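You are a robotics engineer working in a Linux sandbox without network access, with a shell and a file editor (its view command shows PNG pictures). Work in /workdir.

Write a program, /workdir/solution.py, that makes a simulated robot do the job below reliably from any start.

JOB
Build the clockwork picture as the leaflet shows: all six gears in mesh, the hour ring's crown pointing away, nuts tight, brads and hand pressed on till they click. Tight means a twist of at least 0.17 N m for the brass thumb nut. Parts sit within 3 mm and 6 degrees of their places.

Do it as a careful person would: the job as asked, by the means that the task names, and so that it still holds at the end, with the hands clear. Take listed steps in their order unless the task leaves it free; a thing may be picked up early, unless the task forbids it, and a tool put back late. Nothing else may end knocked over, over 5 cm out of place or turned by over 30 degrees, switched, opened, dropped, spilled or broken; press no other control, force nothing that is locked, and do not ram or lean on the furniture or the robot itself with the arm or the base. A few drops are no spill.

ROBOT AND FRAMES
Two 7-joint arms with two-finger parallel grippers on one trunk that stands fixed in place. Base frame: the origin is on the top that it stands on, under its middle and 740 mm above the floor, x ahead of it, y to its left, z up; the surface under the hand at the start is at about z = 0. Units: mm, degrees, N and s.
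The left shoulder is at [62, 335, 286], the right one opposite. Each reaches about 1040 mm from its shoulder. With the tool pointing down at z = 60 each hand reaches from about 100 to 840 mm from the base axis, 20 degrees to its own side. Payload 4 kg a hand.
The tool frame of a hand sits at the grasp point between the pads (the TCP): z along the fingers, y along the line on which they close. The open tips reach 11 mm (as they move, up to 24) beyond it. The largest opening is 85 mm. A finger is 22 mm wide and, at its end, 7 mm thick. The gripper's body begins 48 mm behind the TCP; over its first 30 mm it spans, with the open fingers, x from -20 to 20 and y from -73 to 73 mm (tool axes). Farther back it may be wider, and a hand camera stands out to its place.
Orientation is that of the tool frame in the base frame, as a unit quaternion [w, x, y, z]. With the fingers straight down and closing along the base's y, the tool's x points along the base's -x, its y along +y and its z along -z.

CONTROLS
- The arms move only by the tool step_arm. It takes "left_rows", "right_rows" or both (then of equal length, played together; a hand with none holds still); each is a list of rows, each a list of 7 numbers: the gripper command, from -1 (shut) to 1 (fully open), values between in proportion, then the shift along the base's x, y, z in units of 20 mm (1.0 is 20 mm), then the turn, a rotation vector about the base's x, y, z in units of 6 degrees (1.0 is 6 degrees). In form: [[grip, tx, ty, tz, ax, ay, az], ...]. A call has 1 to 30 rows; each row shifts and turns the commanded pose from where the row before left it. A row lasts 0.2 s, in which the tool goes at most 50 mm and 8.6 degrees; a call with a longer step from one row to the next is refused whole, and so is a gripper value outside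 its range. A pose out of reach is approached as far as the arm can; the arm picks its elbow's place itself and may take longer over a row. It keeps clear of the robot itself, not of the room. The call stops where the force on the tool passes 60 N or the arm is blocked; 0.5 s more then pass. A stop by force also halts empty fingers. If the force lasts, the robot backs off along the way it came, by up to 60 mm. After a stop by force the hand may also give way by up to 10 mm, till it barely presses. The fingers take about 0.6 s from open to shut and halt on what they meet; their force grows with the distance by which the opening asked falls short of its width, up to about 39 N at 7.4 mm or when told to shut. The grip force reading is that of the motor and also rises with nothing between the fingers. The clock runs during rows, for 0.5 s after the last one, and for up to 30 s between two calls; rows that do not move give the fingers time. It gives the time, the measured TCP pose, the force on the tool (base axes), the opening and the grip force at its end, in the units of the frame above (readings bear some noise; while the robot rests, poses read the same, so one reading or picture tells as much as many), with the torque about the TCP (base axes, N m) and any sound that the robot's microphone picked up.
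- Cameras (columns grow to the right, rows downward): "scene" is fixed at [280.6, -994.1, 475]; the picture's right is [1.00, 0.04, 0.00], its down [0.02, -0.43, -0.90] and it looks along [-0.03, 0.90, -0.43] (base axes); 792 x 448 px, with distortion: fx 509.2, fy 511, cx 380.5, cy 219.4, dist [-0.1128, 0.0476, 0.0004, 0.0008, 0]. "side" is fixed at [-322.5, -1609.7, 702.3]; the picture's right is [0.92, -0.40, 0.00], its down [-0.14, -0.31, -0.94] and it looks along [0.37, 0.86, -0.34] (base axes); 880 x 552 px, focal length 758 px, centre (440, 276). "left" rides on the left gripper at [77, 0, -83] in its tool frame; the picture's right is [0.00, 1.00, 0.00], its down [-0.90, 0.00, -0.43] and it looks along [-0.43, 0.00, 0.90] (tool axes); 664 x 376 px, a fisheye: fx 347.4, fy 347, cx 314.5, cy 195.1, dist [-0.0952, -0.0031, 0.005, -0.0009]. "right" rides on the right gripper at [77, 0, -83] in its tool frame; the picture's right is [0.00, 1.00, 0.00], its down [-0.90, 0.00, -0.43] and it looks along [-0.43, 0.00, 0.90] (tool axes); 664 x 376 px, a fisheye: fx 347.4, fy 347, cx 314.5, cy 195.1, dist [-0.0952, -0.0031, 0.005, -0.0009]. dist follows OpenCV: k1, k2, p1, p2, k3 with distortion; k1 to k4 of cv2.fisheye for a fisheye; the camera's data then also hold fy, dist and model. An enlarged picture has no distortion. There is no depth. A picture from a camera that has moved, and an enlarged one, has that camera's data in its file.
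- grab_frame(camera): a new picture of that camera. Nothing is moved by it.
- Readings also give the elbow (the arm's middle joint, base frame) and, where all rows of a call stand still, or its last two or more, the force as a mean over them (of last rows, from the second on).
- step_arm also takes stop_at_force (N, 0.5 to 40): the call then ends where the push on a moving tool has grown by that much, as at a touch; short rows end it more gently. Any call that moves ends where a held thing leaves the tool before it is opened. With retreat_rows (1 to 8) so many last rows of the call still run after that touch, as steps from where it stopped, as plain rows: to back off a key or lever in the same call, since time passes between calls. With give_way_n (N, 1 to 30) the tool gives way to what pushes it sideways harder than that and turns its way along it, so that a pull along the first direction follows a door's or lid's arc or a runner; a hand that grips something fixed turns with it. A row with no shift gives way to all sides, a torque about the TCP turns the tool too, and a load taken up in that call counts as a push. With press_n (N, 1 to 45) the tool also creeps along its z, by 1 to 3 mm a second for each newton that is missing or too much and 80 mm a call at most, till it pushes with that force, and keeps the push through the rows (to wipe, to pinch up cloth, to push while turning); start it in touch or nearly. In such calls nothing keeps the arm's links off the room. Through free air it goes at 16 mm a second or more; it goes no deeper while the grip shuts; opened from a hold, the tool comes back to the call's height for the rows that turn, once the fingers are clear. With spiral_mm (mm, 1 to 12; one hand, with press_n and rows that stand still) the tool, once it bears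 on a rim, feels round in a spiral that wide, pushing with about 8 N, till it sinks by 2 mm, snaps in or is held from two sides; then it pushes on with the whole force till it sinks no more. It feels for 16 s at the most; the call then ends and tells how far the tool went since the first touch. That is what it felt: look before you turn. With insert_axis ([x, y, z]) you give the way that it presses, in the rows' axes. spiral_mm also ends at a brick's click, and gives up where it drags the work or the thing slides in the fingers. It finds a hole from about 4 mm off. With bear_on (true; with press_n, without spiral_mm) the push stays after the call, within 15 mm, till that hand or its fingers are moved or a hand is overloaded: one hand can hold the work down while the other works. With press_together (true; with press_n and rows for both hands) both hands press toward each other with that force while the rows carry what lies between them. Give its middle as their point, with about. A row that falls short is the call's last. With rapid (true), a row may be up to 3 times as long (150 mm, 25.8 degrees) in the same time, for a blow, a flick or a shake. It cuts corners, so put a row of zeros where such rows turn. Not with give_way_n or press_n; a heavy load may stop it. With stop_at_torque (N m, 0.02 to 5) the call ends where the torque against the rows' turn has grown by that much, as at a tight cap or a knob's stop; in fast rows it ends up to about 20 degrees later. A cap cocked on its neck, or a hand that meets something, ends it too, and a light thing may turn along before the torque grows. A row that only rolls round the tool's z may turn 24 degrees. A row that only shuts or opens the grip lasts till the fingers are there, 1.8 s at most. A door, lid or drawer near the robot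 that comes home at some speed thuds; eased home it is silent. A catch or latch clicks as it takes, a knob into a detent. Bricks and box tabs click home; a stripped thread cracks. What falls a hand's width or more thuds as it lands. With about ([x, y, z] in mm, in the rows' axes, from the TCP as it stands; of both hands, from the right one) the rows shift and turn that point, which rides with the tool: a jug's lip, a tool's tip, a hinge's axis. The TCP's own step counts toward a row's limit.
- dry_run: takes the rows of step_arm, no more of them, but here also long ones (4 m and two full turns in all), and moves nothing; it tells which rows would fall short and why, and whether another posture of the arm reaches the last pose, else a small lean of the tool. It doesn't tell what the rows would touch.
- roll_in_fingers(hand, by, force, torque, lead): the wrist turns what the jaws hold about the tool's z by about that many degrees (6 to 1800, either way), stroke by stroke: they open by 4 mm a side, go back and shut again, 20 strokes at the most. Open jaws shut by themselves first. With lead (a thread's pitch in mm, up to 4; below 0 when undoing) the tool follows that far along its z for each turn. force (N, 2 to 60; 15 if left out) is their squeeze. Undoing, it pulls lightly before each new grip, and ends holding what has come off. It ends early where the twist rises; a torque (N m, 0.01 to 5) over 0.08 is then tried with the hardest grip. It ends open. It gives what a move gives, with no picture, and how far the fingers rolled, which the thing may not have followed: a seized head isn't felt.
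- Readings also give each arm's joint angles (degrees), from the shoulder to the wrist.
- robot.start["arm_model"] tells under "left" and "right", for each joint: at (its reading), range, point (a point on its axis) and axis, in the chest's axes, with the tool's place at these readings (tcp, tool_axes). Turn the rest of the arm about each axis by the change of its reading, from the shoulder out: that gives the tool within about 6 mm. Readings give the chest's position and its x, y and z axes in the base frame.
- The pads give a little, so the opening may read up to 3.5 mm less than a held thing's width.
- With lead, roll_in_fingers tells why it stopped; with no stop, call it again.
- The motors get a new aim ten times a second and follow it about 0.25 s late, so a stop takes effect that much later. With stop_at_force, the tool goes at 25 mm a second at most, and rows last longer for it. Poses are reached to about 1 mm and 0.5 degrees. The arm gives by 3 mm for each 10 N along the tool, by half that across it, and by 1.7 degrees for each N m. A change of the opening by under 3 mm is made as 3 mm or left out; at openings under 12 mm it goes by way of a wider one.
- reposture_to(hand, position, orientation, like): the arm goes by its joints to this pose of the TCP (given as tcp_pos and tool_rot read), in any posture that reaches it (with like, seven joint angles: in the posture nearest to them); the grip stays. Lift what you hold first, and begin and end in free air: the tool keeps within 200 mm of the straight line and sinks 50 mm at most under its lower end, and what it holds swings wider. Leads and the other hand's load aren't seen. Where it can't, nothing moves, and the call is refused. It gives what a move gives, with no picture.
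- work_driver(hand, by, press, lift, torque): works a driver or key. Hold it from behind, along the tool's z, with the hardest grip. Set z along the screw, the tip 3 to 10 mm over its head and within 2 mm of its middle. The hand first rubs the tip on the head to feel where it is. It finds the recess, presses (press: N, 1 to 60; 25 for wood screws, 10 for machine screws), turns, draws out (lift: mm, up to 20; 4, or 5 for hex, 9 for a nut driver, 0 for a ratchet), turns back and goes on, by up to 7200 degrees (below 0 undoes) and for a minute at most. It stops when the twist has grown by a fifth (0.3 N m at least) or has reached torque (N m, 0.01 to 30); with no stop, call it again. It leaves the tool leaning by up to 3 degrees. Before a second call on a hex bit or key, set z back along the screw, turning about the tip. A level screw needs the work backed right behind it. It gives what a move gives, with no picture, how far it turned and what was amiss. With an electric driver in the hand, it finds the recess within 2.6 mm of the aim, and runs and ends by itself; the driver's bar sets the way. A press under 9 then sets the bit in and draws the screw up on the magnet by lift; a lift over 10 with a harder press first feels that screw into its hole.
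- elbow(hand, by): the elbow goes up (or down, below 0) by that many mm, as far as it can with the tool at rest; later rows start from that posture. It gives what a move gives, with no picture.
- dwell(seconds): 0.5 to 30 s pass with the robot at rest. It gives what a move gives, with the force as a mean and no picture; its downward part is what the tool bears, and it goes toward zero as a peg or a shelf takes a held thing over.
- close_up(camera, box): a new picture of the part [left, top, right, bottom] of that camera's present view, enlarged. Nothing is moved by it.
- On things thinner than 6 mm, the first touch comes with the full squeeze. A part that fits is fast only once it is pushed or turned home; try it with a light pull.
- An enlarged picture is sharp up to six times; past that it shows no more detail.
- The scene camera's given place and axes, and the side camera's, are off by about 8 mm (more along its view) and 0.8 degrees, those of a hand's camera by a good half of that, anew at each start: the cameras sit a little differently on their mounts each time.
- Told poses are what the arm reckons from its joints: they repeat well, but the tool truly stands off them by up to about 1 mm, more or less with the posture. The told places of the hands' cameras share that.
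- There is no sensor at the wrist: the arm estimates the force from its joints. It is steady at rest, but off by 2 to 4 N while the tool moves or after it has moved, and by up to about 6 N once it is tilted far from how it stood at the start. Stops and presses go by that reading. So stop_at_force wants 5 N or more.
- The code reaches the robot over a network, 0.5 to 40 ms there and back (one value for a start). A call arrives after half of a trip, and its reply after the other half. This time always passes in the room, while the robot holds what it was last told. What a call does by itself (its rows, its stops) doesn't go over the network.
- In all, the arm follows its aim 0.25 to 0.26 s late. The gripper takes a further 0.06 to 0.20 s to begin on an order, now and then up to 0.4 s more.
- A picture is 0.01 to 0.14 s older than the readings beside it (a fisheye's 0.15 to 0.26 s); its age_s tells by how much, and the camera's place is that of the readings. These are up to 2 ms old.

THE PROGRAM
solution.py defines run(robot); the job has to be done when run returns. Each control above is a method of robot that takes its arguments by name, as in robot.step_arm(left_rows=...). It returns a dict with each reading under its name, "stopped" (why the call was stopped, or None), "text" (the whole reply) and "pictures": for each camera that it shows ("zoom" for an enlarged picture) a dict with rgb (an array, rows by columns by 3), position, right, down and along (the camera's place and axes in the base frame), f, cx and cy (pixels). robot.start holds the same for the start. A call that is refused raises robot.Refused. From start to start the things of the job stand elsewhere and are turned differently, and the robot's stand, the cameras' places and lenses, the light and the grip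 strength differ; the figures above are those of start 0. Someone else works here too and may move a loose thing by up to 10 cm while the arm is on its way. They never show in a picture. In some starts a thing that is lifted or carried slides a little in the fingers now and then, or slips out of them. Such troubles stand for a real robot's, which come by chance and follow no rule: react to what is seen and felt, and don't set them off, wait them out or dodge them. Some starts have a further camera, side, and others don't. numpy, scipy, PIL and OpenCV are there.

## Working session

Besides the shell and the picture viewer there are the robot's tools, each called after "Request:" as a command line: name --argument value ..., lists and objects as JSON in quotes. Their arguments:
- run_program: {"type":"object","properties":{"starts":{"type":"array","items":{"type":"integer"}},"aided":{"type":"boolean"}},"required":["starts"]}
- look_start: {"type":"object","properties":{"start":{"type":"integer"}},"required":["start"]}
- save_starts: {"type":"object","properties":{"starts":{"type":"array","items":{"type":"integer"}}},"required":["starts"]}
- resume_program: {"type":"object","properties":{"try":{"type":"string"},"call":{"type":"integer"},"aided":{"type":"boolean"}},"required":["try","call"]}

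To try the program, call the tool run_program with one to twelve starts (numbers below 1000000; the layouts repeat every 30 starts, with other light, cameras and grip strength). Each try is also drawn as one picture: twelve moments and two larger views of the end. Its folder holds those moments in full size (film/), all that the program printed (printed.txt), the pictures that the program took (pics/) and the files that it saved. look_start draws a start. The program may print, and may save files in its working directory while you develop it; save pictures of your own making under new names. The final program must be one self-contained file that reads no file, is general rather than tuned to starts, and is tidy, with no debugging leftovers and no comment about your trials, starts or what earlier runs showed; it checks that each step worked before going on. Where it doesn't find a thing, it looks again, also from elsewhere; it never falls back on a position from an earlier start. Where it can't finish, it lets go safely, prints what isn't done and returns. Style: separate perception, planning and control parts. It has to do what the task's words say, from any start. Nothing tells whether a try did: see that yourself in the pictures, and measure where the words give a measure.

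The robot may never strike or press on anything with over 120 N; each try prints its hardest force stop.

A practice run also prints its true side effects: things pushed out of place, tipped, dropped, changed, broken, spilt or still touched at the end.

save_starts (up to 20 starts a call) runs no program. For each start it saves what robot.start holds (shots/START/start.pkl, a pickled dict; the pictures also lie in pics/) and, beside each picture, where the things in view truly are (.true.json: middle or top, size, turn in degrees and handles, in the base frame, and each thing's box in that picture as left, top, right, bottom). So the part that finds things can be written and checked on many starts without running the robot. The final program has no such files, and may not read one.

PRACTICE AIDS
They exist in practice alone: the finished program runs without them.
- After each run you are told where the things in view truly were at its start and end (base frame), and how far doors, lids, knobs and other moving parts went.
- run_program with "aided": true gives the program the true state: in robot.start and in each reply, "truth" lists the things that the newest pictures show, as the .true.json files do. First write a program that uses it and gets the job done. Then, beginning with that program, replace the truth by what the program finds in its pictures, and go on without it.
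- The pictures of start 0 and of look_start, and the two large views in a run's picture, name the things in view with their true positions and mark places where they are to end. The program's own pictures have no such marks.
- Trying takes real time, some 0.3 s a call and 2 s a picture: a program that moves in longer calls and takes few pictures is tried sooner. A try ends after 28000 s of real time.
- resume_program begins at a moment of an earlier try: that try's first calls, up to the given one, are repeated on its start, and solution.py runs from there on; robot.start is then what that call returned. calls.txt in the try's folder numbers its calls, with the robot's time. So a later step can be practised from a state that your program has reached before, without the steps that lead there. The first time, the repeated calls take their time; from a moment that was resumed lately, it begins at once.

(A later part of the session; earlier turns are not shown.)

```bash
cd /workdir && cat src/g_control.py
```

```text
# ======================================================================== control

ROW_SHIFT, ROW_TURN, CALL_ROWS = 20.0, 6.0, 30
FULL_OPENING = 85.0


class Setback(Exception):
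    """Something did not go as planned, and may be tried anew."""


class Arm:
    """Moves one arm and takes pictures with its camera."""

    def __init__(self, robot, side):
        self.robot, self.side = robot, side
        self.reach = Reach(robot.start, side)
        self.reading = robot.start
        self.aim, self.rests = self.pose, 1
        self.jaws = 1.0
        self.clicked = False  # whether a click was heard since this was last cleared
        self.cramped = False  # whether its posture has kept it from following
        self.mount = np.eye(4)
        self.lens = self.look()
        self.seat = inverse(self.pose) @ self.lens.told

    @property
    def pose(self):
        w, x, y, z = self.reading[self.side + "_tool_rot"]
        return pose_of(self.reading[self.side + "_tcp_pos"], Rotation.from_quat([x, y, z, w]).as_matrix())

    @property
    def opening(self):
        return self.reading[self.side + "_opening"]

    @property
    def span(self):
        """The widest that the jaws stand during the next move."""
        return max(self.opening, (self.jaws + 1) * FULL_OPENING / 2)

    @property
    def twist(self):
        """The twist of its stance, counted on past half a turn as the last joint has gone."""
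        joint = -self.reach.sign * self.reading[self.side + "_joint angles"][6]
        return joint + wrap(self.reach.stance(self.aim)[3] - joint)

    def note(self, reading, as_aimed=False):
        """Keeps the commanded pose in step with the readings, averaging out their scatter; returns what went wrong."""
        self.reading = reading
        self.clicked |= any(sound in str(reading.get("heard")) for sound in ("snap", "click"))
        miss = gap(self.aim, self.pose)
        trace("    MISS", miss, reading["text"][:700]) if as_aimed and miss > 25 else None
        self.rests = min(self.rests + 1, 6) if as_aimed and miss < 3 else 1
        shift, spin = difference(self.aim, self.pose)
        self.aim = pose_of(self.aim[:3, 3] + shift / self.rests, turn(spin / self.rests) @ self.aim[:3, :3])
        if as_aimed and miss > 25:
            self.cramped = True
            return "it fell short"
        return reading["stopped"]

    def play(self, steps, **options):
        """Sends steps of shift and turn; returns why they were stopped, if they were."""
        for first in range(0, len(steps), CALL_ROWS):
            rows = []
            for shift, spin in steps[first:first + CALL_ROWS]:
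                rows.append([self.jaws, *(shift / ROW_SHIFT).tolist(), *(spin / ROW_TURN).tolist()])
                self.aim = pose_of(self.aim[:3, 3] + shift, turn(spin) @ self.aim[:3, :3])
            reading = self.robot.step_arm(**{self.side + "_rows": rows}, **options)
            stopped = self.note(reading, not reading["stopped"] and "press_n" not in options)
            if stopped:
                return stopped
        return None

    def follow(self, poses, pace=40.0, **options):
        """Goes through these poses, at most pace mm to a row."""
        steps, here = [], self.aim
        for pose in poses:
            shift, spin = difference(here, pose)
            count = 1 + int(max(np.linalg.norm(shift) / pace, np.linalg.norm(spin) / 8))
            steps, here = steps + [(shift / count, spin / count)] * count, pose
        return self.play(merged(steps, pace) + still(2), **options)

    def go(self, poses, pace=40.0):
        """Follows poses in free air and checks that it got there; a small miss is made good."""
        stopped = self.follow(poses, pace)
        if not stopped and 3 <= gap(poses[-1], self.pose) < 25:
            stopped = self.follow(poses[-1:], pace)
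        if stopped or gap(poses[-1], self.pose) >= 3:
            raise Setback(f"the {self.side} arm did not get there: {stopped or 'out of reach'}")

    def feel(self, goal, pace, force=8.0):
        """Goes slowly towards the goal till it touches something; returns how far above the goal it ends."""
        self.follow([goal], pace, stop_at_force=force)
        trace("    feel", self.pose[:3, 3] - goal[:3, 3], self.reading[self.side + "_wrist_force"], str(self.reading["stopped"])[:70])
        return self.pose[2, 3] - goal[2, 3]

    def press(self, force, rows=5, **options):
        return self.play(still(rows), press_n=force, **options)

    def set_jaws(self, opening):
        self.jaws = float(np.clip(2 * opening / FULL_OPENING - 1, -1, 1))

    def grip(self, opening):
        self.set_jaws(opening)
        self.play(still(1))

    def roll(self, angle, torque):
        """Screws down what lies between the fingers; returns how far they rolled and whether the torque came."""
        reading = self.robot.roll_in_fingers(hand=self.side, by=float(angle), lead=THREAD_PITCH, torque=torque)
        stopped = self.note(reading)
        self.set_jaws(self.opening)
        trace("    roll", angle, torque, self.pose[:3, 3], self.reading.get("fingers rolled"), self.reading.get("strokes"), stopped, self.reach.stance(self.pose))
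        if stopped and "twist" not in stopped:
            raise Setback(f"the {self.side} hand could not turn the nut: {stopped}")
        return self.reading["fingers rolled"], bool(stopped)

    def reposture(self, pose):
        x, y, z, w = Rotation.from_matrix(pose[:3, :3]).as_quat().tolist()
        self.note(self.robot.reposture_to(hand=self.side, position=pose[:3, 3].tolist(), orientation=[w, x, y, z],
                                          like=self.reach.joints(pose)))
        self.cramped = False

    def view(self, reading, name):
        fingers = [apply(self.pose, body) for body in finger_bodies(self.opening)]
        return View(reading["pictures"][name], self.mount).without(fingers)

    def look(self):
        return self.view(self.robot.grab_frame(camera=self.side), self.side)

    def look_at(self, points):
        """An enlarged picture of as much of these points as is in view."""
        pixels = self.lens.at(self.pose @ self.seat @ self.mount).project(points)
        size = np.array(self.lens.rgb.shape[1::-1])
        low, high = (np.clip(corner, 0, size) for corner in (pixels.min(axis=0) - 6, pixels.max(axis=0) + 6))
        if min(high - low) < 16:
            raise Setback(f"the {self.side} camera does not face what it should see")
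        half = np.maximum((high - low) / 2, 40)
        middle = np.clip((high + low) / 2, half, size - half)
        box = np.round([*(middle - half), *(middle + half)]).astype(int).tolist()
        return self.view(self.robot.close_up(camera=self.side, box=box), "zoom")


def still(count):
    return [(np.zeros(3), np.zeros(3))] * count


def merged(steps, pace):
    """Joins neighbouring steps as long as they fit into one row."""
    joined = steps[:1]
    for shift, spin in steps[1:]:
        both = (joined[-1][0] + shift, turn_vector(turn(spin) @ turn(joined[-1][1])))
        if np.linalg.norm(both[0]) <= pace and np.linalg.norm(both[1]) <= 8:
            joined[-1] = both
        else:
            joined.append((shift, spin))
    return joined
```

```bash
cd /workdir && cat src/h_job.py
```

```text
# ======================================================================== the job

SAFE_HEIGHT = 335.0
CARRY_HEIGHT = 92.0
ATTEMPTS = 10
# Bearing, distance, height and twist of the poses from which an arm looks over the table.
OVERVIEWS = [(-35, 430, SAFE_HEIGHT, 0), (-30, 320, SAFE_HEIGHT, 140), (-55, 330, SAFE_HEIGHT, 120)]
SURVEYS = [(-62, 330, 250, 20), (-20, 290, 230, 0), (50, 290, 230, 0), (15, 430, SAFE_HEIGHT, 0),
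           (15, 330, SAFE_HEIGHT, 140), (-30, 300, 250, 110)]
# Twist and height of the poses from which an arm looks at the rivets to calibrate its camera.
CALIBRATIONS = [(130, 200), (45, 115), (-45, 200), (-130, 115), (-90, 160), (0, 150), (90, 130)]
GLANCES = [(0, 220), (110, 160), (-110, 160)]  # the same for looking round a place where a part was lost


class Builder:
    def __init__(self, robot):
        self.arms = [Arm(robot, side) for side in ("left", "right")]
        self.reaches = [arm.reach for arm in self.arms]
        self.table = Table([reach.shoulder for reach in self.reaches])
        self.busy = None   # the arm that is out over the table
        self.held = None   # the part in its fingers
        self.grasp = None  # the tool's pose in that part's frame
        self.ready = False  # whether the part can be fitted as it is held
        self.done = []

    # ---------------------------------------------------------------- getting about

    def travel(self, arm, goal):
        if self.busy not in (None, arm):
            self.park(self.busy)
        self.busy = arm
        if arm.cramped:
            self.straighten(arm)
        self.rise(arm)
        excess = arm.twist - np.clip(arm.twist, -TWIST_LIMIT, TWIST_LIMIT)
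        if abs(excess) > 4:
            arm.go([pose_of(arm.aim[:3, 3], turn(-UP * excess) @ arm.aim[:3, :3])])
        poses = route(arm.reach, self.table, arm.aim, goal, arm.span, self.held)
        if poses is None:
            raise Setback(f"the {arm.side} arm has no clear way")
        arm.go(poses, pace=25 if self.held else 45)

    def rise(self, arm, height=CARRY_HEIGHT):
        if arm.aim[2, 3] < height - 3:
            arm.go([lifted(arm.aim, height - arm.aim[2, 3])], pace=20)

    def straighten(self, arm):
        """Brings the arm, high above everything, into the posture that the plans count on."""
        self.rise(arm, SAFE_HEIGHT + 25)
        arm.reposture(arm.reach.aloft(5, 330, SAFE_HEIGHT + 25))

    def park(self, arm):
        twist = np.clip(arm.twist * arm.reach.sign, -90, 90)
        self.travel(arm, arm.reach.aloft(50, 330, SAFE_HEIGHT, twist))
        self.busy = None

    def get_ready(self):
        for arm in self.arms:
            self.rise(arm, SAFE_HEIGHT + 25)
        for arm in self.arms:
            self.straighten(arm)
            self.park(arm)

    def tour(self, stops):
        """Takes each arm to its pose, leaving out those that it cannot get to."""
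        for arm, pose in stops:
            try:
                self.travel(arm, pose)
            except Setback:
                trace("  skipped", sys.exc_info()[1])
                continue
            yield arm

    # ---------------------------------------------------------------- finding things

    def find_everything(self):
        overviews = self.find_board()
        for arm in self.arms[::-1]:
            self.calibrate(arm)
            self.table.leaflet = find_leaflet([view.at(view.told @ own.mount) for own, view in overviews])
            for _ in self.tour((arm, arm.reach.aloft(*stance)) for stance in SURVEYS):
                self.scan(arm)
        trace("found", len(self.table.parts), six(self.table.leaflet))

    def find_board(self):
        """Looks from high up till the board and the leaflet are found; returns the views and their arms."""
        overviews = []
        for swing in (0, 25, -25):
            stops = [(arm, arm.reach.aloft(angle + swing, *rest)) for arm in self.arms for angle, *rest in OVERVIEWS]
            overviews += [(arm, arm.look()) for arm in self.tour(stops)]
            board, leaflet = (find([view for _, view in overviews]) for find in (rough_board, find_leaflet))
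            if board is not None and leaflet is not None:
                self.table.board, self.table.leaflet = board, leaflet
                return overviews
        raise Setback("the board and the leaflet are not both to be seen")

    def calibrate(self, arm):
        board, sightings = self.table.board, []
        for _ in self.tour((arm, arm.reach.above(board[:3, 3], *stance)) for stance in CALIBRATIONS):
            view = arm.look_at(apply(board, RIVETS * 1.15))
            points, pixels = find_rivets(view, board, rough=True)
            if len(points) >= 7:
                sightings.append((view, points, pixels))
            if len(sightings) >= 4:
                mount, found, error = calibrate(sightings, board)
                trace("mount", six(mount), six(found), error, [len(s[1]) for s in sightings])
                if error < 0.25:
                    arm.mount, self.table.board = mount, found
                    return
                sightings.remove(min(sightings, key=lambda sighting: len(sighting[1])))
        raise Setback(f"the {arm.side} camera cannot make out the board's rivets")

    def scan(self, arm, lost=None):
        """Looks for parts that are not yet known; one of the lost kind may lie any way up, and anywhere."""
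        view = arm.look()
        chart = Chart(view.without(self.table.bodies()))
        if chart.table is None:
            return
        for middle, radius in chart.blobs():
            if middle[0] > 0 and self.table.room(np.array([[*middle[:2], 0, 0]]), self.table.posts(battens=False)) > 3:
                with contextlib.suppress(Setback):
                    found = identify(arm.look_at(drum_points(middle, radius + 12, 0, 20)), middle, radius, lost)
                    trace("    blob", middle[:2], radius, found and found[0].name, found and six(found[1]))
                    if found:
                        self.table.add(Part(*found))
        if lost and not self.table.complete(lost):
            covered = covered_spots(view.without(post_bodies(self.table.posts())), self.table.board)
            coloured = Chart(view.without(self.table.decoys(lost))).spots(lost.colour, chart.table)
            for point in covered[:2] + coloured[:4]:
                with contextlib.suppress(Setback):
                    if self.pick_out(arm, lost, self.table.footings(view.eye, point, 0.7 * lost.height)):
                        return

    def pick_out(self, arm, shape, points):
        """Looks for a part that lies at one of these points among other things; returns whether it is there."""
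        if not points:
            return False
        reach = 8 + 0.7 * shape.radius
        view = arm.look_at(np.vstack([drum_points(one, shape.radius + reach, one[2], one[2] + 20) for one in points]))
        keep("pick", view, shape.name, points)
        fit = locate(view.without(self.table.decoys(shape)), shape, points, reach, True)
        if fit:
            trace("    picked", six(fit.pose))
            self.table.add(Part(shape, fit.pose))
        return bool(fit)

    def search(self, shape, near=None):
        """Looks for a loose part of this kind, first round the given point and then everywhere."""
        stops = [(arm, arm.reach.aloft(*stance)) for arm in self.arms for stance in SURVEYS]
        if near is not None:
            arm = self.busy
            stops = [(arm, arm.reach.above(near, twist * arm.reach.sign, height)) for twist, height in GLANCES] + stops
        self.rise(self.busy)
        for arm in self.arms:
            arm.set_jaws(FULL_OPENING)
        known = len(self.table.loose(shape))
        for arm in self.tour(stops):
            self.scan(arm, shape)
            if len(self.table.loose(shape)) > known:
                return

    def find_again(self, part):
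        self.table.parts.remove(part)
        self.search(part.shape, part.middle * [1, 1, 0])

    def sight_board(self, arm):
        board = fit_board(arm.look_at(apply(self.table.board, RIVETS * 1.1)), self.table.board)
        if board is None:
            raise Setback("the board does not show")
        trace("  board", six(board))
        self.table.move_board(upright([*board[:2, 3], BOARD_TOP], yaw_of(board)))
        return board

    def look_at_part(self, arm, shape, pose, margin):
        return arm.look_at(apply(pose, drum_points((0, 0), shape.radius + margin, 0, shape.height)))

    def sight_held(self, arm, slack):
        """Measures how the part sits in the fingers."""
        shape, guess = self.held.shape, arm.pose @ inverse(self.grasp)
        view = self.look_at_part(arm, shape, guess, 8)
        fit = measure_held(view, shape, guess, arm.pose @ pose_of(pinch_of(shape, self.grasp)), slack)
        trace("  held", six(inverse(arm.pose) @ guess)[:3], (np.array(difference(guess, fit.pose)) @ arm.pose[:3, :3]).ravel(), fit.quality, fit.extent)
        keep("held", view, shape.name, guess, arm.pose, fit.pose)
        if not fit.good:
            raise Setback(f"the {shape.name} does not show in the fingers")
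        self.grasp = inverse(fit.pose) @ arm.pose

    def sight_seat(self, arm, place, yaw):
        """The pose of the part on this pin, seen from elsewhere too unless it sits right; None if there is none."""
        seat, pose = upright(self.table.spot(place.point, place.seat)[:3, 3], yaw), None
        others = self.tour((arm, arm.reach.above(seat[:3, 3], twist, 125)) for twist in (0, 80, -80))
        for _ in itertools.chain([arm], others):
            view = self.look_at_part(arm, place.shape, seat, 14)
            fit = measure_on_pin(view, place.shape, seat, place.mouth - place.seat)
            trace("  seat", six(inverse(seat) @ fit.pose), fit.quality, fit.extent)
            keep("seat", view, place.shape.name, seat, arm.pose, fit.pose)
            if fit.good and fit.extent > 0.45:
                if pose is not None or sits_right(self.table, place, fit.pose):
                    return fit.pose
                pose = fit.pose
        return pose

    # ---------------------------------------------------------------- taking and leaving

    def sight_lying(self, arm, part, pose):
        """Measures the part under the hand; returns the tool's pose, made to follow it."""
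        shape, before = part.shape, part.pose
        view = self.look_at_part(arm, shape, before, 14)
        fit = measure_resting(view, shape, before, 12, 25 if aslant(before) else 180)
        trace("  lies", shape.name, arm.side, six(fit.pose), fit.quality, fit.extent, arm.reach.stance(pose))
        keep("lies", view, shape.name, before, arm.pose, fit.pose)
        if not fit.good:
            self.find_again(part)
            raise Setback(f"the {shape.name} was not where it had been")
        axis = 2 if aslant(before) else 0
        spin = wrap(bearing(fit.pose[:, axis]) - bearing(before[:, axis])) if axis or shape.period == 360 else 0
        middle, part.pose = part.middle, fit.pose
        if apart(middle, part.middle) > 6 or abs(spin) > 8 or abs(lean_of(before) - lean_of(fit.pose)) > 8:
            part.refused.clear()
            raise Setback(f"the {shape.name} has moved")
        return moved(spun(pose, middle, spin), part.middle - middle)

    def take(self, arm, part, grasp):
        name, pose, width = part.shape.name, part.pose @ grasp, part.width(grasp)
        room = self.table.hand_room(pose, width + PLAY, self.table.posts(but=part))
        opening = width + PLAY + np.clip(2 * (room - 4), 0, 7)
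        part.refused.append(pose)
        self.rise(arm)
        arm.set_jaws(opening)
        self.travel(arm, lifted(pose, HOVER))
        pose = self.sight_lying(arm, part, pose)
        arm.go([lifted(pose, 30)], pace=20)
        if arm.feel(pose, 3.0) > 2.5:
            raise Setback(f"the fingers met something on their way down to the {name}")
        arm.grip(0)
        trace("  opening", arm.opening, arm.pose[:3, 3] - pose[:3, 3])
        if abs(arm.opening - width) > 3:
            arm.grip(opening)
            raise Setback(f"the fingers missed the {name}")
        self.held, self.grasp = part, inverse(part.pose) @ arm.pose
        part.refused.clear()
        if lean_of(pose) > 175 and lean_of(part.pose) < 5:
            self.sight_held(arm, (2, 1, 0.3, 0.3, 0.5, 3))

    def holds(self, arm):
        return arm.opening > self.held.width(self.grasp) - 5

    def check_hold(self, arm):
        if not self.holds(arm):
            raise Setback(f"the {self.held.shape.name} slipped out of the fingers")

    def let_go(self, arm):
        part, self.held = self.held, None
        pose = arm.pose @ inverse(self.grasp)
        arm.grip(part.width(self.grasp) + PLAY)
        part.pose = pose

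    def put_down(self, arm, place=None):
        """Sets the held part on a free spot; one that had fallen over is turned towards upright and looked at anew."""
        part, fallen = self.held, self.held.fallen
        attitudes = [righting(part, self.grasp)[1]] + [part.pose[:3, :3]] * fallen
        spots = (plan_resting(self.reaches, arm.reach, self.table, part, self.grasp, one, place) for one in attitudes)
        spot = next((spot for spot in spots if spot is not None), None)
        if spot is None:
            raise Setback("there is no free spot on the table")
        pose = spot @ self.grasp
        trace("  resting", apply(spot, part.shape.waist), lean_of(spot), arm.reach.stance(pose))
        self.travel(arm, lifted(pose, CARRY_HEIGHT - pose[2, 3]))
        arm.go([lifted(pose, 15)], pace=20)
        arm.feel(moved(pose, -2 * UP), 1.2)
        self.check_hold(arm)
        self.let_go(arm)
        part.pose = spot
        if fallen:
            self.find_again(part)

    def choose(self, place):
        """A part to take up and the plan for it: one to fit, else one to set down better, else one in its way."""
        parts = self.table.loose(place.shape)
        beside = [other for other in self.table.parts if other.place is None and other.shape is not place.shape
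                  and any(apart(other.middle, part.middle) < other.shape.radius + 40 for part in parts)]
        fitting = functools.partial(plan_fitting, place=place)
        for planner, candidates in ((fitting, parts), (plan_fetching, parts), (plan_fetching, beside)):
            plans = [(plan, part) for part in candidates if (plan := planner(self.reaches, self.table, part))]
            if plans:
                (_, reach, grasp), part = max(plans, key=lambda one: one[0][0])
                return self.arms[self.reaches.index(reach)], part, grasp, planner is fitting
            if planner is plan_fetching and any(part.refused for part in parts):
                break
        for part in parts:
            part.refused.clear()
        raise Setback(f"the {place.shape.name} is out of reach")

    def fetch(self, place):
        """Gets a part for this place into the fingers, first righting it or setting it within better reach."""
        for _ in range(6):
            if not self.table.loose(place.shape):
                self.search(place.shape)
            if not self.table.loose(place.shape):
                raise Setback(f"no {place.shape.name} is to be seen")
            arm, part, grasp, self.ready = self.choose(place)
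            self.take(arm, part, grasp)
            if self.ready:
                return
            self.put_down(arm, place if part.shape is place.shape else None)
        raise Setback(f"the {place.shape.name} cannot be brought to its place")

    # ---------------------------------------------------------------- fitting

    def line_up(self, arm, place):
        """Brings the held part over its place; returns the pose in which it will be home."""
        ending = leavings(arm.reach, self.table, self.held, self.grasp, endings(self.table, place))[0][1]
        self.travel(arm, at_height(ending @ self.grasp, CARRY_HEIGHT))
        self.check_hold(arm)
        on_board = inverse(self.table.board) @ ending
        board = self.sight_board(arm)
        self.sight_held(arm, (2, 0.5, 1.0, 0.4, 1.5, 3))
        return board @ on_board

    def lower(self, arm, seat, clearance):
        """Lowers the held part from this far above its seat till it touches; returns how far short it stays."""
        arm.go([moved(seat @ self.grasp, UP * clearance)], pace=15)
        short = arm.feel(moved(seat @ self.grasp, -UP), 1.2) - 1
        self.check_hold(arm)
        return short

    def slip_on(self, arm, place):
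        """Puts the held part onto its pin, as far as it goes without force; returns the pose of its seat."""
        seat = self.line_up(arm, place)
        short = self.lower(arm, seat, place.mouth + 4 - place.seat)
        on_teeth = place.shape in GEARS and abs(short - GEAR_THICKNESS) < 2
        if short > place.rest and not on_teeth:
            arm.press(10, rows=2, spiral_mm=3)
            self.check_hold(arm)
            short = arm.pose[2, 3] - (seat @ self.grasp)[2, 3]
            trace("  spiral", short, (arm.pose - seat @ self.grasp)[:2, 3], arm.reading["stopped"])
        for share in (0.2, -0.2, 0.45) if place.shape in GEARS else ():
            if abs(short - GEAR_THICKNESS) < 2.5:
                short = self.lower(arm, seat @ upright(np.zeros(3), share * place.shape.period), GEAR_THICKNESS + 3)
        trace("  short", short)
        if short > place.rest:
            raise Setback(f"the {place.shape.name} stopped {short:.1f} mm short of its seat")
        return seat

    def stand_over(self, arm, part, height, opening):
        """The upright pose at this height over a mounted part; the hand is brought above it if it is not there."""
        position = apply(part.pose, UP * height)
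        if apart(arm.aim[:3, 3], position) < 4 and lean_of(arm.aim) > 175:
            return pose_of(position, tool_axes(bearing(arm.aim[:, 1]) - 90))
        grasp = pose_of(UP * height, DOWN)
        turns = [upright(part.pose[:3, 3], yaw) for yaw in ROUND_TURNS]
        pose = leavings(arm.reach, self.table, part, grasp, turns)[0][1] @ grasp
        arm.set_jaws(opening)
        self.travel(arm, at_height(pose, CARRY_HEIGHT))
        return pose

    def press_home(self, arm, part):
        """Presses on the part with the shut fingertips; returns whether it clicked."""
        self.rise(arm)
        top = self.stand_over(arm, part, part.shape.height + tip_reach(0), 0)
        arm.set_jaws(0)
        arm.go([moved(top, UP * 12)], pace=10)
        arm.clicked = False
        arm.feel(moved(top, -6 * UP), 1.0)
        for force in (25, 35, 45):
            arm.press(force)
            trace("  press", force, arm.pose[:3, 3] - top[:3, 3], arm.reading[arm.side + "_wrist_force"])
            if arm.clicked:
                break
        self.rise(arm)
        arm.grip(FULL_OPENING)
        return arm.clicked

    def tighten(self, arm, nut):
        """Runs the nut down and tightens it; returns whether it then bears the twist."""
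        for _ in range(6):
            pose = self.stand_over(arm, nut, NUT.grip_height + tip_reach(NUT.grip_width), NUT.grip_width + PLAY)
            if arm.feel(pose, 3.0) > 2.5:
                raise Setback("the fingers met something on their way down to the nut")
            short = max(nut.pose[2, 3] - nut.place.seat, 0)
            rolled, seized = arm.roll(min(360 * short / THREAD_PITCH + 180, 900), NUT_TORQUE)
            nut.pose = moved(nut.pose, -UP * min(rolled / 360 * THREAD_PITCH, short))
            if seized or short == 0:
                arm.roll(60, NUT_TORQUE)
                if arm.roll(45, NUT_PROOF)[1]:
                    return True
        return False

    def mount(self, place):
        """Brings a part onto its pin and lets go of it."""
        if self.held is None:
            self.fetch(place)
        arm, part = self.busy, self.held
        arm.clicked = False
        self.slip_on(arm, place)
        self.let_go(arm)
        part.place, part.fixed = place, arm.clicked and place.shape in (BRAD, HAND)
        return part

    def fit(self, place):
        """One step of the leaflet, taken up where a setback may have left it."""
        part = self.table.occupant(place) or self.mount(place)
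        arm, name = self.busy, place.shape.name
        if place.fast and not part.fixed:
            part.fixed = self.tighten(arm, part) if place.shape is NUT else self.press_home(arm, part)
        self.rise(arm)
        self.sight_board(arm)
        pose = self.sight_seat(arm, place, yaw_of(part.pose))
        if pose is None and not part.fixed:
            self.find_again(part)
            raise Setback(f"the {name} does not show in its place")
        part.pose = part.pose if pose is None else pose
        if pose is not None and not sits_right(self.table, place, pose):
            part.place = place if place.fast else None
            raise Setback(f"the {name} does not sit right")
        if place.fast and not part.fixed:
            raise Setback(f"the {name} is not fast")

    def recover(self, place, attempt):
        """Looks for a part that has slipped out, or sets one down that will not go on, to take it anew."""
        arm, part = self.busy, self.held
        if part is None:
            return
        if self.holds(arm):
            if attempt % 2 or not self.ready:
                self.put_down(arm, place if part.shape is place.shape else None)
            return
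        self.held, part.pose = None, arm.pose @ inverse(self.grasp)
        self.rise(arm)
        arm.grip(FULL_OPENING)
        over_pin = self.ready and apart(part.middle, self.table.spot(place.point, 0)[:3, 3]) < 15
        pose = self.sight_seat(arm, place, yaw_of(part.pose)) if over_pin else None
        if pose is None:
            self.find_again(part)
        else:
            part.pose, part.place = pose, place

    def build(self):
        for place in STEPS[len(self.done):]:
            checkpoint(self, f"step {len(self.done)} {place.shape.name}")
            for attempt in range(ATTEMPTS):
                try:
                    if attempt:
                        self.recover(place, attempt - 1)
                    self.fit(place)
                    break
                except Setback as why:
                    print("Setback:", why)
                    checkpoint(self, "setback")
            else:
                raise Setback(f"the {place.shape.name} could not be fitted")
            self.done.append(place)

    def withdraw(self):
        """Sets down what is held and takes the hand away from the work."""
        arm = self.busy
        if self.held:
            try:
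                self.put_down(arm)
            except Setback:
                arm.feel(at_height(arm.aim, tip_reach(arm.opening)), 3.0)
                self.let_go(arm)
        if arm:
            self.park(arm)


def run(robot):
    builder = Builder(robot)
    for stages in ((builder.get_ready, builder.find_everything, builder.build), (builder.withdraw,)):
        try:
            for stage in stages:
                stage()
        except (Setback, robot.Refused) as why:
            print("Giving up:", why)
    missing = [place.shape.name for place in STEPS if place not in builder.done]
    print("Not done: " + ", ".join(missing) if missing else "The clockwork picture is built.")
```

```bash
cd /workdir && cat dev/wrap.py; cat solution.py; cat dev/sub.py; cat dev/off.py
```

```text
# development wrapper: tracing, checkpoints and resuming
exec(open('/workdir/dev/tl.py').read())
import pickle,os
DEBUG=False; LOG=[]; CALLS=[0]; CLOCK=[0]
import builtins
def trace(*a):
    with open('trace.txt','a') as f: builtins.print('[%d]'%CALLS[0],*[round(float(x),2) if isinstance(x,(float,np.floating)) else x for x in a],file=f)
def print(*a,**k):
    if CALLS[0] and os.getcwd()!='/workdir': trace(*a); builtins.print('[%d]'%CALLS[0],' '.join(map(str,a))[:130])
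    else: builtins.print(*a,**k)
def plain(x):
    if isinstance(x,View): return {'view':{k:v for k,v in x.__dict__.items() if k!='tone'}}
    if isinstance(x,(list,tuple)): return [plain(y) for y in x]
    return x
def keep(*a): LOG.append(plain(a+(CALLS[0],)))
class Proxy:
    def __init__(s,r): s._r=r; s.start=r.start; s.Refused=r.Refused
    def __getattr__(s,n):
        f=getattr(s._r,n)
        def g(**k):
            CALLS[0]+=1; r=f(**k)
            if r.get('heard'): trace('    heard',r['heard'])
            return r
        return g
KINDS=list(KIT)
def checkpoint(b,name):
    t=b.table
    st=dict(board=t.board,leaflet=t.leaflet,strays=t.battens,parts=[(KINDS.index(p.shape),p.pose,STEPS.index(p.place) if p.place else None) for p in t.parts],
        arms=[(a.mount,a.jaws,a.aim,{k:v for k,v in a.reading.items() if k not in('pictures','truth')}) for a in b.arms],busy=b.arms.index(b.busy) if b.busy else None,held=t.parts.index(b.held) if b.held else None,grasp=b.grasp,model=MODEL,done=[STEPS.index(p) for p in b.done],clicked=[a.clicked for a in b.arms],fixed=[p.fixed for p in t.parts],ready=b.ready)
    pickle.dump(st,open('state_%d.pkl'%CALLS[0],'wb')); trace('==',name,'t',max(a.reading['clock'] for a in b.arms))
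def restore(robot,run,call,now=None):
    global MODEL
    st=pickle.load(open(glob.glob('/workdir/runs/%s*/state_%d.pkl'%(run,call))[0],'rb')); CALLS[0]=now or call
    MODEL=st['model']
    if now:
        robot.start={**robot.dwell(seconds=0.5),**MODEL}; b=Builder(robot); t=b.table; t.board,t.leaflet,t.battens=st['board'],st['leaflet'],st['strays']
        t.parts=[Part(KINDS[k],p,STEPS[s] if s is not None else None) for k,p,s in st['parts']]
        for a,x in zip(b.arms,st['arms']): a.mount=x[0]
        b.busy=min(b.arms,key=lambda a:a.aim[2,3]); return b
    robot.start={**max((a[3] for a in st['arms']),key=lambda r:r['clock']),**MODEL}
    b=Builder(robot); t=b.table; t.board,t.leaflet,t.battens=st['board'],st['leaflet'],st['strays']
    t.parts=[Part(KINDS[k],p,STEPS[s] if s is not None else None) for k,p,s in st['parts']]
    for a,x in zip(b.arms,st['arms']): a.mount,a.jaws,a.aim=x[:3]
    b.busy=b.arms[st['busy']] if st['busy'] is not None else None; b.held=t.parts[st['held']] if st['held'] is not None else None; b.grasp=st['grasp']
    b.done=[STEPS[k] for k in st['done']] if 'done' in st else [p.place for p in t.parts if p.place]
    b.ready=st.get('ready',True)
    for p,f in zip(t.parts,st.get('fixed',[p.place is not None and p.place.fast and p.place in b.done for p in t.parts])): p.fixed=f
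    for a,c in zip(b.arms,st.get('clicked',(False,False))): a.clicked=c
    return b
def devrun(robot,resume=None,then=None):
    global MODEL
    robot=Proxy(robot)
    try:
        if resume: b=restore(robot,*resume)
        else:
            MODEL={k:robot.start[k] for k in ('arm_model','chest position')}
            b=Builder(robot); b.get_ready(); b.find_everything()
        then(b) if then else b.build()
        b.withdraw(); print('DONE', len(b.done))
    except Setback as why: print('GAVE UP',why)
    finally:
        pickle.dump(LOG,open('log.pkl','wb'))
def inject(chance,seed,fixed={},first=0,own=0.0):
    """practice only: lets parts fall over or beside the board, to try the recovery"""
    rng=np.random.default_rng(seed); fired=set(); old=Builder.line_up
    def line_up(self,arm,place):
        k=STEPS.index(place)
        if k not in fired:
            fired.add(k); r=rng.random(); xy=rng.uniform(-1,1,2)*(BOARD_HALF+25)
            if rng.random()<own: xy=np.array(place.point)+rng.normal(0,2,2)
            if k in fixed or (r<chance and k>=first):
                xy=fixed.get(k,xy)
                if xy is None: self.rise(arm)
                else:
                    ending=leavings(arm.reach,self.table,self.held,self.grasp,endings(self.table,place))[0][1]
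                    goal=at_height(ending@self.grasp,CARRY_HEIGHT); goal=moved(goal,(self.table.spot(xy,0)[:3,3]-ending[:3,3])*[1,1,0])
                    try: self.travel(arm,goal)
                    except Setback: return old(self,arm,place)
                arm.grip(self.held.width(self.grasp)+8); arm.grip(0)
                print('INJECT',k,place.shape.name,None if xy is None else np.round(xy))
                raise Setback('injected')
        return old(self,arm,place)
    Builder.line_up=line_up
_print=print
def quiet():
    global print
    def print(*a,**k):
        if a and a[0]=='Setback:': trace(*a)
        else: _print(*a,**k)
def after_setback(steps=1):
    def then(b):
        global STEPS
        place=STEPS[len(b.done)]
        try: b.recover(place,0)
        except Setback as why: print('Setback:',why)
        STEPS=STEPS[:len(b.done)+steps]; b.build()
    return then
exec(open('/workdir/dev/wrap.py').read())
ATTEMPTS=5
def run(robot):
    firsts={444.8:0,419.9:6,432.4:11,435.7:8,375.1:13,417.4:3}; x=robot.start['left_tcp_pos'][0]
    quiet(); inject(0.7,int(x*10),first=firsts[min(firsts,key=lambda k:abs(k-x))],own=0.7); devrun(robot)
def sub(p,a,b):
    p='/workdir/src/'+p if '/' not in p else p
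    s=open(p).read(); assert s.count(a)==1,(p,a,s.count(a)); open(p,'w').write(s.replace(a,b))
def between(p,a,b,new):
    p='/workdir/src/'+p if '/' not in p else p
    s=open(p).read(); i=s.index(a); j=s.index(b,i) if b else len(s); open(p,'w').write(s[:i]+new+s[j:])
exec(open('/workdir/dev/wrap.py').read())
def offline(run,call):
    st=pickle.load(open(glob.glob('/workdir/runs/%s*/state_%d.pkl'%(run,call))[0],'rb'))
    R=[Reach(st['model'],s) for s in ('left','right')]; t=Table([r.shoulder for r in R]); t.board,t.leaflet=st['board'],st['leaflet']
    t.parts=[Part(KINDS[k],p,STEPS[s] if s is not None else None) for k,p,s in st['parts']]
    return R,t,st
```

```bash
cd /workdir && ls runs | tail -12; grep -n -A45 "INJECT" runs/036_start5/trace.txt | tail -70 | cut -c1-220
```

```text
033_start63
034_start60
034_start62
034_start65
034_start68
035_start60
036_start1
036_start2
036_start4
036_start5
036_start7
036_start9
157:[285] INJECT 9 enamel brad [  7. -59.]
158-[285] Setback: injected
159-[285] == setback t 503.6
160-[287]   seat [0. 0. 0. 0. 0. 0.] 0.0 0.0
161-[289]   seat [ 0.3  -1.21 -3.19  1.18 -0.33 -2.96] 0.51 0.51
162-[291]   seat [0. 0. 0. 0. 0. 0.] 0.0 0.0
163-[294]   seat [-0.77 -0.14 -0.11  0.56 -0.89  9.77] 0.64 0.64
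164-[297]     feel [0.14 0.58 1.21] [-0.7, -0.7, -0.1] None
165-[298]   press 25 [ 0.34  0.18 -5.19] [-5.2, 6.2, 24.7]
166-[299]   press 35 [ 0.24  0.18 -5.29] [-7.3, 9.2, 36.9]
167-[300]   press 45 [ 0.14  0.18 -5.29] [-8.5, 11.3, 44.8]
168-[304]   board [315.71  -0.45  17.84  -0.11   0.01   0.12]
169-[305]   seat [0. 0. 0. 0. 0. 0.] 0.0 0.0
170-[307]   seat [-0.42 -0.66 -1.75  0.32 -1.   -0.15] 0.61 0.61
171-[307] Setback: the enamel brad is not fast
172-[307] == setback t 540.5
173-[310]     feel [-0.05 -0.07  2.85] [-1.2, 1.0, 4.3] None
174-[311]   press 25 [-0.05 -0.57 -3.35] [-5.1, 6.5, 26.4]
175-[312]   press 35 [-0.05 -1.07 -3.45] [-5.6, 7.5, 35.0]
176-[313]   press 45 [-0.05 -1.17 -3.45] [-7.6, 9.8, 44.9]
177-[317]   board [315.94  -0.52  17.94  -0.09   0.01   0.15]
178-[318]   seat [0. 0. 0. 0. 0. 0.] 0.0 0.0
179-[320]   seat [-0.53 -0.59 -1.93  0.43 -0.91 -2.67] 0.62 0.62
180-[320] Setback: the enamel brad is not fast
181-[320] == setback t 558.3
182-[323]     feel [-0.13 -0.21  3.03] [-0.8, -0.1, 1.4] stopped in row 21 (left hand): the force on the tool changed by as muc
183-[324]   press 25 [-0.13 -0.71 -3.17] [-4.8, 5.8, 25.0]
184-[325]   press 35 [-0.13 -1.01 -3.37] [-5.9, 7.0, 34.6]
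185-[326]   press 45 [-0.13 -1.21 -3.37] [-7.9, 9.9, 44.7]
186-[330]   board [316.1   -0.74  18.03  -0.08   0.04   0.16]
187-[331]   seat [0. 0. 0. 0. 0. 0.] 0.0 0.0
188-[333]   seat [-0.51 -0.56 -2.15  0.48 -0.89 -8.95] 0.61 0.61
189-[333] Setback: the enamel brad is not fast
190-[333] == setback t 576.1
191-[336]     feel [0.16 0.02 3.35] [-1.0, 0.2, 0.4] stopped in row 20 (left hand): the force on the tool changed by as muc
192-[337]   press 25 [ 0.16 -0.18 -2.75] [-4.9, 6.8, 24.7]
193-[338]   press 35 [ 0.26 -0.28 -2.85] [-6.9, 9.4, 34.6]
194-[339]   press 45 [ 0.26 -0.28 -2.95] [-8.6, 12.6, 46.8]
195-[343]   board [316.22  -1.09  18.01  -0.08   0.03   0.18]
196-[344]   seat [0. 0. 0. 0. 0. 0.] 0.0 0.0
197-[346]   seat [-0.38 -0.59 -1.2   0.66 -0.75 -5.49] 0.61 0.61
198-[346] Setback: the enamel brad is not fast
199-[346] == setback t 593.7
200-[346] GAVE UP the enamel brad could not be fitted
```

```bash
cd /workdir && tail -60 runs/036_start1/trace.txt | cut -c1-260; cat dev/tl.py; cat dev/t16.py
```

```text
[263]     blob [414.  61.] 57.0 None None
[264]       fits medium brass gear [(41, -144, 15, 0.32, 0.2), (42, -133, 15, 0.27, 0.19), (54, -133, 19, 0.21, 0.16), (88, -75, 23, 0.22, 0.15)]
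[264]     blob [38. 42.] 24.17 None None
[265]       fits medium brass gear [(90, -143, 23, 0.63, 0.63), (91, 32, 23, 0.54, 0.54), (89, -154, 23, 0.53, 0.53), (19, -171, 8, 0.5, 0.5)]
[265]     blob [ 686.78 -407.  ] 45.32 None None
[265]     covered [([-48.0, -44.0], 0.77)]
[265]     spots [([268.0, 62.0], 0.55), ([326.0, 154.0], 0.52), ([302.0, 156.0], 0.5), ([260.0, 44.0], 0.46)]
[266]       fits medium brass gear [(49, 108, 34, 0.89, 0.89), (49, 108, 34, 0.87, 0.87), (91, 144, 41, 0.48, 0.48), (39, -46, 33, 0.42, 0.42)]
[266]     picked [279.79  61.72  33.99 -47.7   24.37  83.46]
[268]   lies medium brass gear right [279.57  60.76  34.87 -47.74  24.7   83.48] 0.87 0.87 [ 77.55 654.72 -29.37  31.2   50.56]
[270]     feel [-0.15  0.23 -0.47] [0.3, -3.0, 2.9] None
[271]   opening 16.0 [-0.15  0.23 -0.47]
[271]   resting [164.51  70.58   3.  ] 0.0 [ 75.49 419.13  56.06   4.33   1.92]
[275]     feel [-0.42 -0.08  1.66] [-0.9, -0.8, 5.0] None
[279]   lies medium brass gear right [163.95  70.79  -0.14   0.02  -0.04  59.97] 0.94 0.94 [ 75.36 414.02  56.1  -55.36   0.  ]
[281]     feel [-0.35  0.01 -0.16] [-0.3, -0.4, 1.8] None
[282]   opening 15.7 [-0.45  0.01 -0.26]
[283]   held [ 0.5   0.11 31.64] [-0.38 -0.06  0.13  0.01  0.06 -0.15] 0.94 0.55
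[286]   board [315.03 101.33  19.09   0.13  -0.01   0.29]
[287]   held [ 0.11  0.06 31.77] [-0.03 -0.15  0.29  0.09 -0.22 -0.11] 0.93 0.55
[289]     feel [-0.03 -0.06 -0.65] [0.2, -0.2, 1.3] None
[289]   short -1.65
[292]   board [314.97 101.15  17.96   0.09  -0.01   0.32]
[293]   seat [-0.02  0.09 -0.63  0.03 -0.    0.28] 0.92 0.92
[293] == step 4 small pewter gear t 594.8
[297]   lies small pewter gear left [ 256.   -271.75   -0.14    0.06   -0.     -0.06] 0.95 0.95 [-71.71 632.53  56.05 -98.18   0.03]
[299]     feel [ 0.31 -0.22 -0.56] [2.7, 0.0, -1.1] None
[300]   opening 15.7 [ 0.31 -0.22 -0.46]
[301]   held [ 0.25  0.24 31.44] [-0.56 -0.24 -0.01 -0.01 -0.12 -0.01] 0.93 0.54
[305] INJECT 4 small pewter gear [  3. -61.]
[305] Setback: injected
[305] == setback t 621.8
[307]   seat [-0.27  0.47  6.98  0.05 -1.15  7.93] 0.15 0.15
[309]   seat [ -1.02  -0.27   7.84   0.86  -2.74 -12.12] 0.12 0.12
[311]   seat [  0.49  -0.36  -0.04   0.81   1.47 -12.12] 0.14 0.14
[314]   seat [ -0.38   1.11   3.03  -2.81  -1.47 -13.41] 0.09 0.09
[316]     covered [([-20.0, -110.0], 0.88)]
[316]     spots [([282.0, -10.0], 0.86), ([296.0, -2.0], 0.86), ([-34.0, -262.0], 0.81), ([18.0, -224.0], 0.8)]
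[317]       fits small pewter gear [(179, 168, 35, 0.83, 0.81), (88, -90, 37, 0.57, 0.57), (92, 90, 37, 0.56, 0.56), (88, -89, 38, 0.48, 0.48)]
[317]     picked [ 298.19   -9.03   34.83    0.37 -179.48   -0.18]
[319]   lies small pewter gear left [ 295.74  -10.25   34.68    0.44 -179.75    0.05] 0.89 0.89 [-84.13 452.26  -9.19 -65.87  42.  ]
[321]     feel [-0.53 -0.09  0.52] [0.2, 0.0, -3.8] None
[322]   opening 36.4 [-0.63 -0.39  0.92]
[323] Setback: the fingers missed the small pewter gear
[323] == setback t 660.1
[328]   lies small pewter gear right [ 295.95   -7.26   34.26   -0.14 -179.32   -0.37] 0.85 0.85 [ 84.2  432.85  -9.31  65.8   42.  ]
[330]     feel [0.31 0.08 0.41] [1.0, -1.2, 1.9] None
[331]   opening 36.4 [0.21 0.08 0.61]
[332] Setback: the fingers missed the small pewter gear
[332] == setback t 684.8
[336]   lies small pewter gear left [ 298.93  -10.77   34.12    0.66 -179.9     0.14] 0.89 0.89 [-76.7  543.86  -9.79 -43.3   42.  ]
[338]     feel [-0.08 -0.25  0.3 ] [1.0, 0.0, -2.8] None
[339]   opening 40.3 [-0.08 -0.25  0.5 ]
[339]   resting [ 196.49 -169.52   20.31] 71.9 [-105.02  598.03 -130.15  120.02  -66.  ]
[343] Setback: the left arm did not get there: stopped in row 1 (left hand): the arm was blocked (arm near the robot's body); the commanded pose is now the measured one
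[343] == setback t 719.4
[343]   resting [ 196.49 -169.52   20.31] 71.9 [-105.02  598.03 -130.15  120.02  -66.  ]
[345] Setback: the left arm did not get there: stopped in row 1 (left hand): the arm was blocked (arm near the robot's body); the commanded pose is now the measured one
[345] == setback t 722.3
[345] GAVE UP the small pewter gear could not be fitted
import glob,json,sys,time
src=''.join(open(f).read() for f in sorted(glob.glob('/workdir/src/*.py')))
exec(compile(src,'src','exec'))
np.set_printoptions(precision=2,suppress=True,linewidth=170)
def load(f):
    p=json.load(open(f[:-4]+'.json')); p['rgb']=cv2.imread(f)[:,:,::-1].copy(); return p
def draw(v,shape,pose,im=None,col=(0,255,255)):
    im=v.rgb.copy() if im is None else im
    e=visible_edges(shape,pose,v)[0]; uv=v.project(apply(pose,e[:,:3])); ok=v.sees(uv)
    for (u,w),o in zip(uv,ok):
        if abs(u)<5000 and abs(w)<5000: cv2.circle(im,(int(u*16),int(w*16)),24,col if o else (255,0,0),-1,cv2.LINE_AA,4)
    return im
def sheet(ims,n,s,name='/workdir/pics/m.png'):
    out=[]
    for im in ims:
        k=s/max(im.shape[:2]); im=cv2.resize(im,None,fx=k,fy=k,interpolation=cv2.INTER_AREA); c=np.zeros((s,s,3),np.uint8); c[:im.shape[0],:im.shape[1]]=im[:s,:s]; out.append(c)
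    while len(out)%n: out.append(np.zeros_like(out[0]))
    cv2.imwrite(name,np.vstack([np.hstack(out[i:i+n]) for i in range(0,len(out),n)])[:,:,::-1])
def six(p): return np.r_[p[:3,3],turn_vector(p[:3,:3])]
TOLD=pose_of([77.2,-1.1,-81.7],Rotation.from_matrix(np.array([[0,1,0],[-.9033,0,-.429],[-.429,0,.9033]]).T).as_matrix())
def revive(x):
    if isinstance(x,dict) and 'view' in x:
        v=View.__new__(View); v.__dict__.update(x['view']); lit=v.rgb.max(axis=2)>6
        v.tone=np.sqrt(v.rgb.astype(np.float32)/np.float32(max(np.median(v.rgb[lit]),30)))*100; return v
    if isinstance(x,list): return [revive(y) for y in x]
    return x
def loadlog(run):
    import pickle
    return revive(pickle.load(open(glob.glob('/workdir/runs/%s*/log.pkl'%run)[0],'rb')))
def truth_of(start):
    T={}
    for f in glob.glob(f'/workdir/shots/{start}/pics/*.true.json'):
        for t in json.load(open(f))['things']: T[(t['name'],tuple(t['centre']))]=t
    return list(T.values())
exec(open('/workdir/dev/tl.py').read())
# close-ups that show a given true point
def showing(run,lo,P,n=2):
    out=[]
    for x in loadlog(run):
        if x[-1]>=lo and x[0] in('seat','pick','lies'):
            v=x[1]; uv=v.project(np.array(P,float))
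            if 30<uv[0]<v.rgb.shape[1]-30 and 30<uv[1]<v.rgb.shape[0]-30: out.append((x,uv))
    return out
if __name__=='__main__':
    ims=[]
    for run,lo,P in (('036_start2',558,(211,-5,25)),('036_start4',476,(329,70,39)),('036_start5',285,(324,-75,33)),('036_start7',434,(330,-139,38)),('036_start9',355,(508,36,8))):
        o=showing(run,lo,P); print(run,[(x[0],x[-1]) for x,_ in o][:8])
        for x,uv in sorted(o,key=lambda a:-a[0][1].scale(np.array(P,float)))[:1]:
            v=x[1]; h=int(45*v.scale(np.array(P,float))); u,w=uv.astype(int); ims.append(np.pad(v.rgb,((h,h),(h,h),(0,0)))[w:w+2*h,u:u+2*h])
    sheet(ims,4,330)
```

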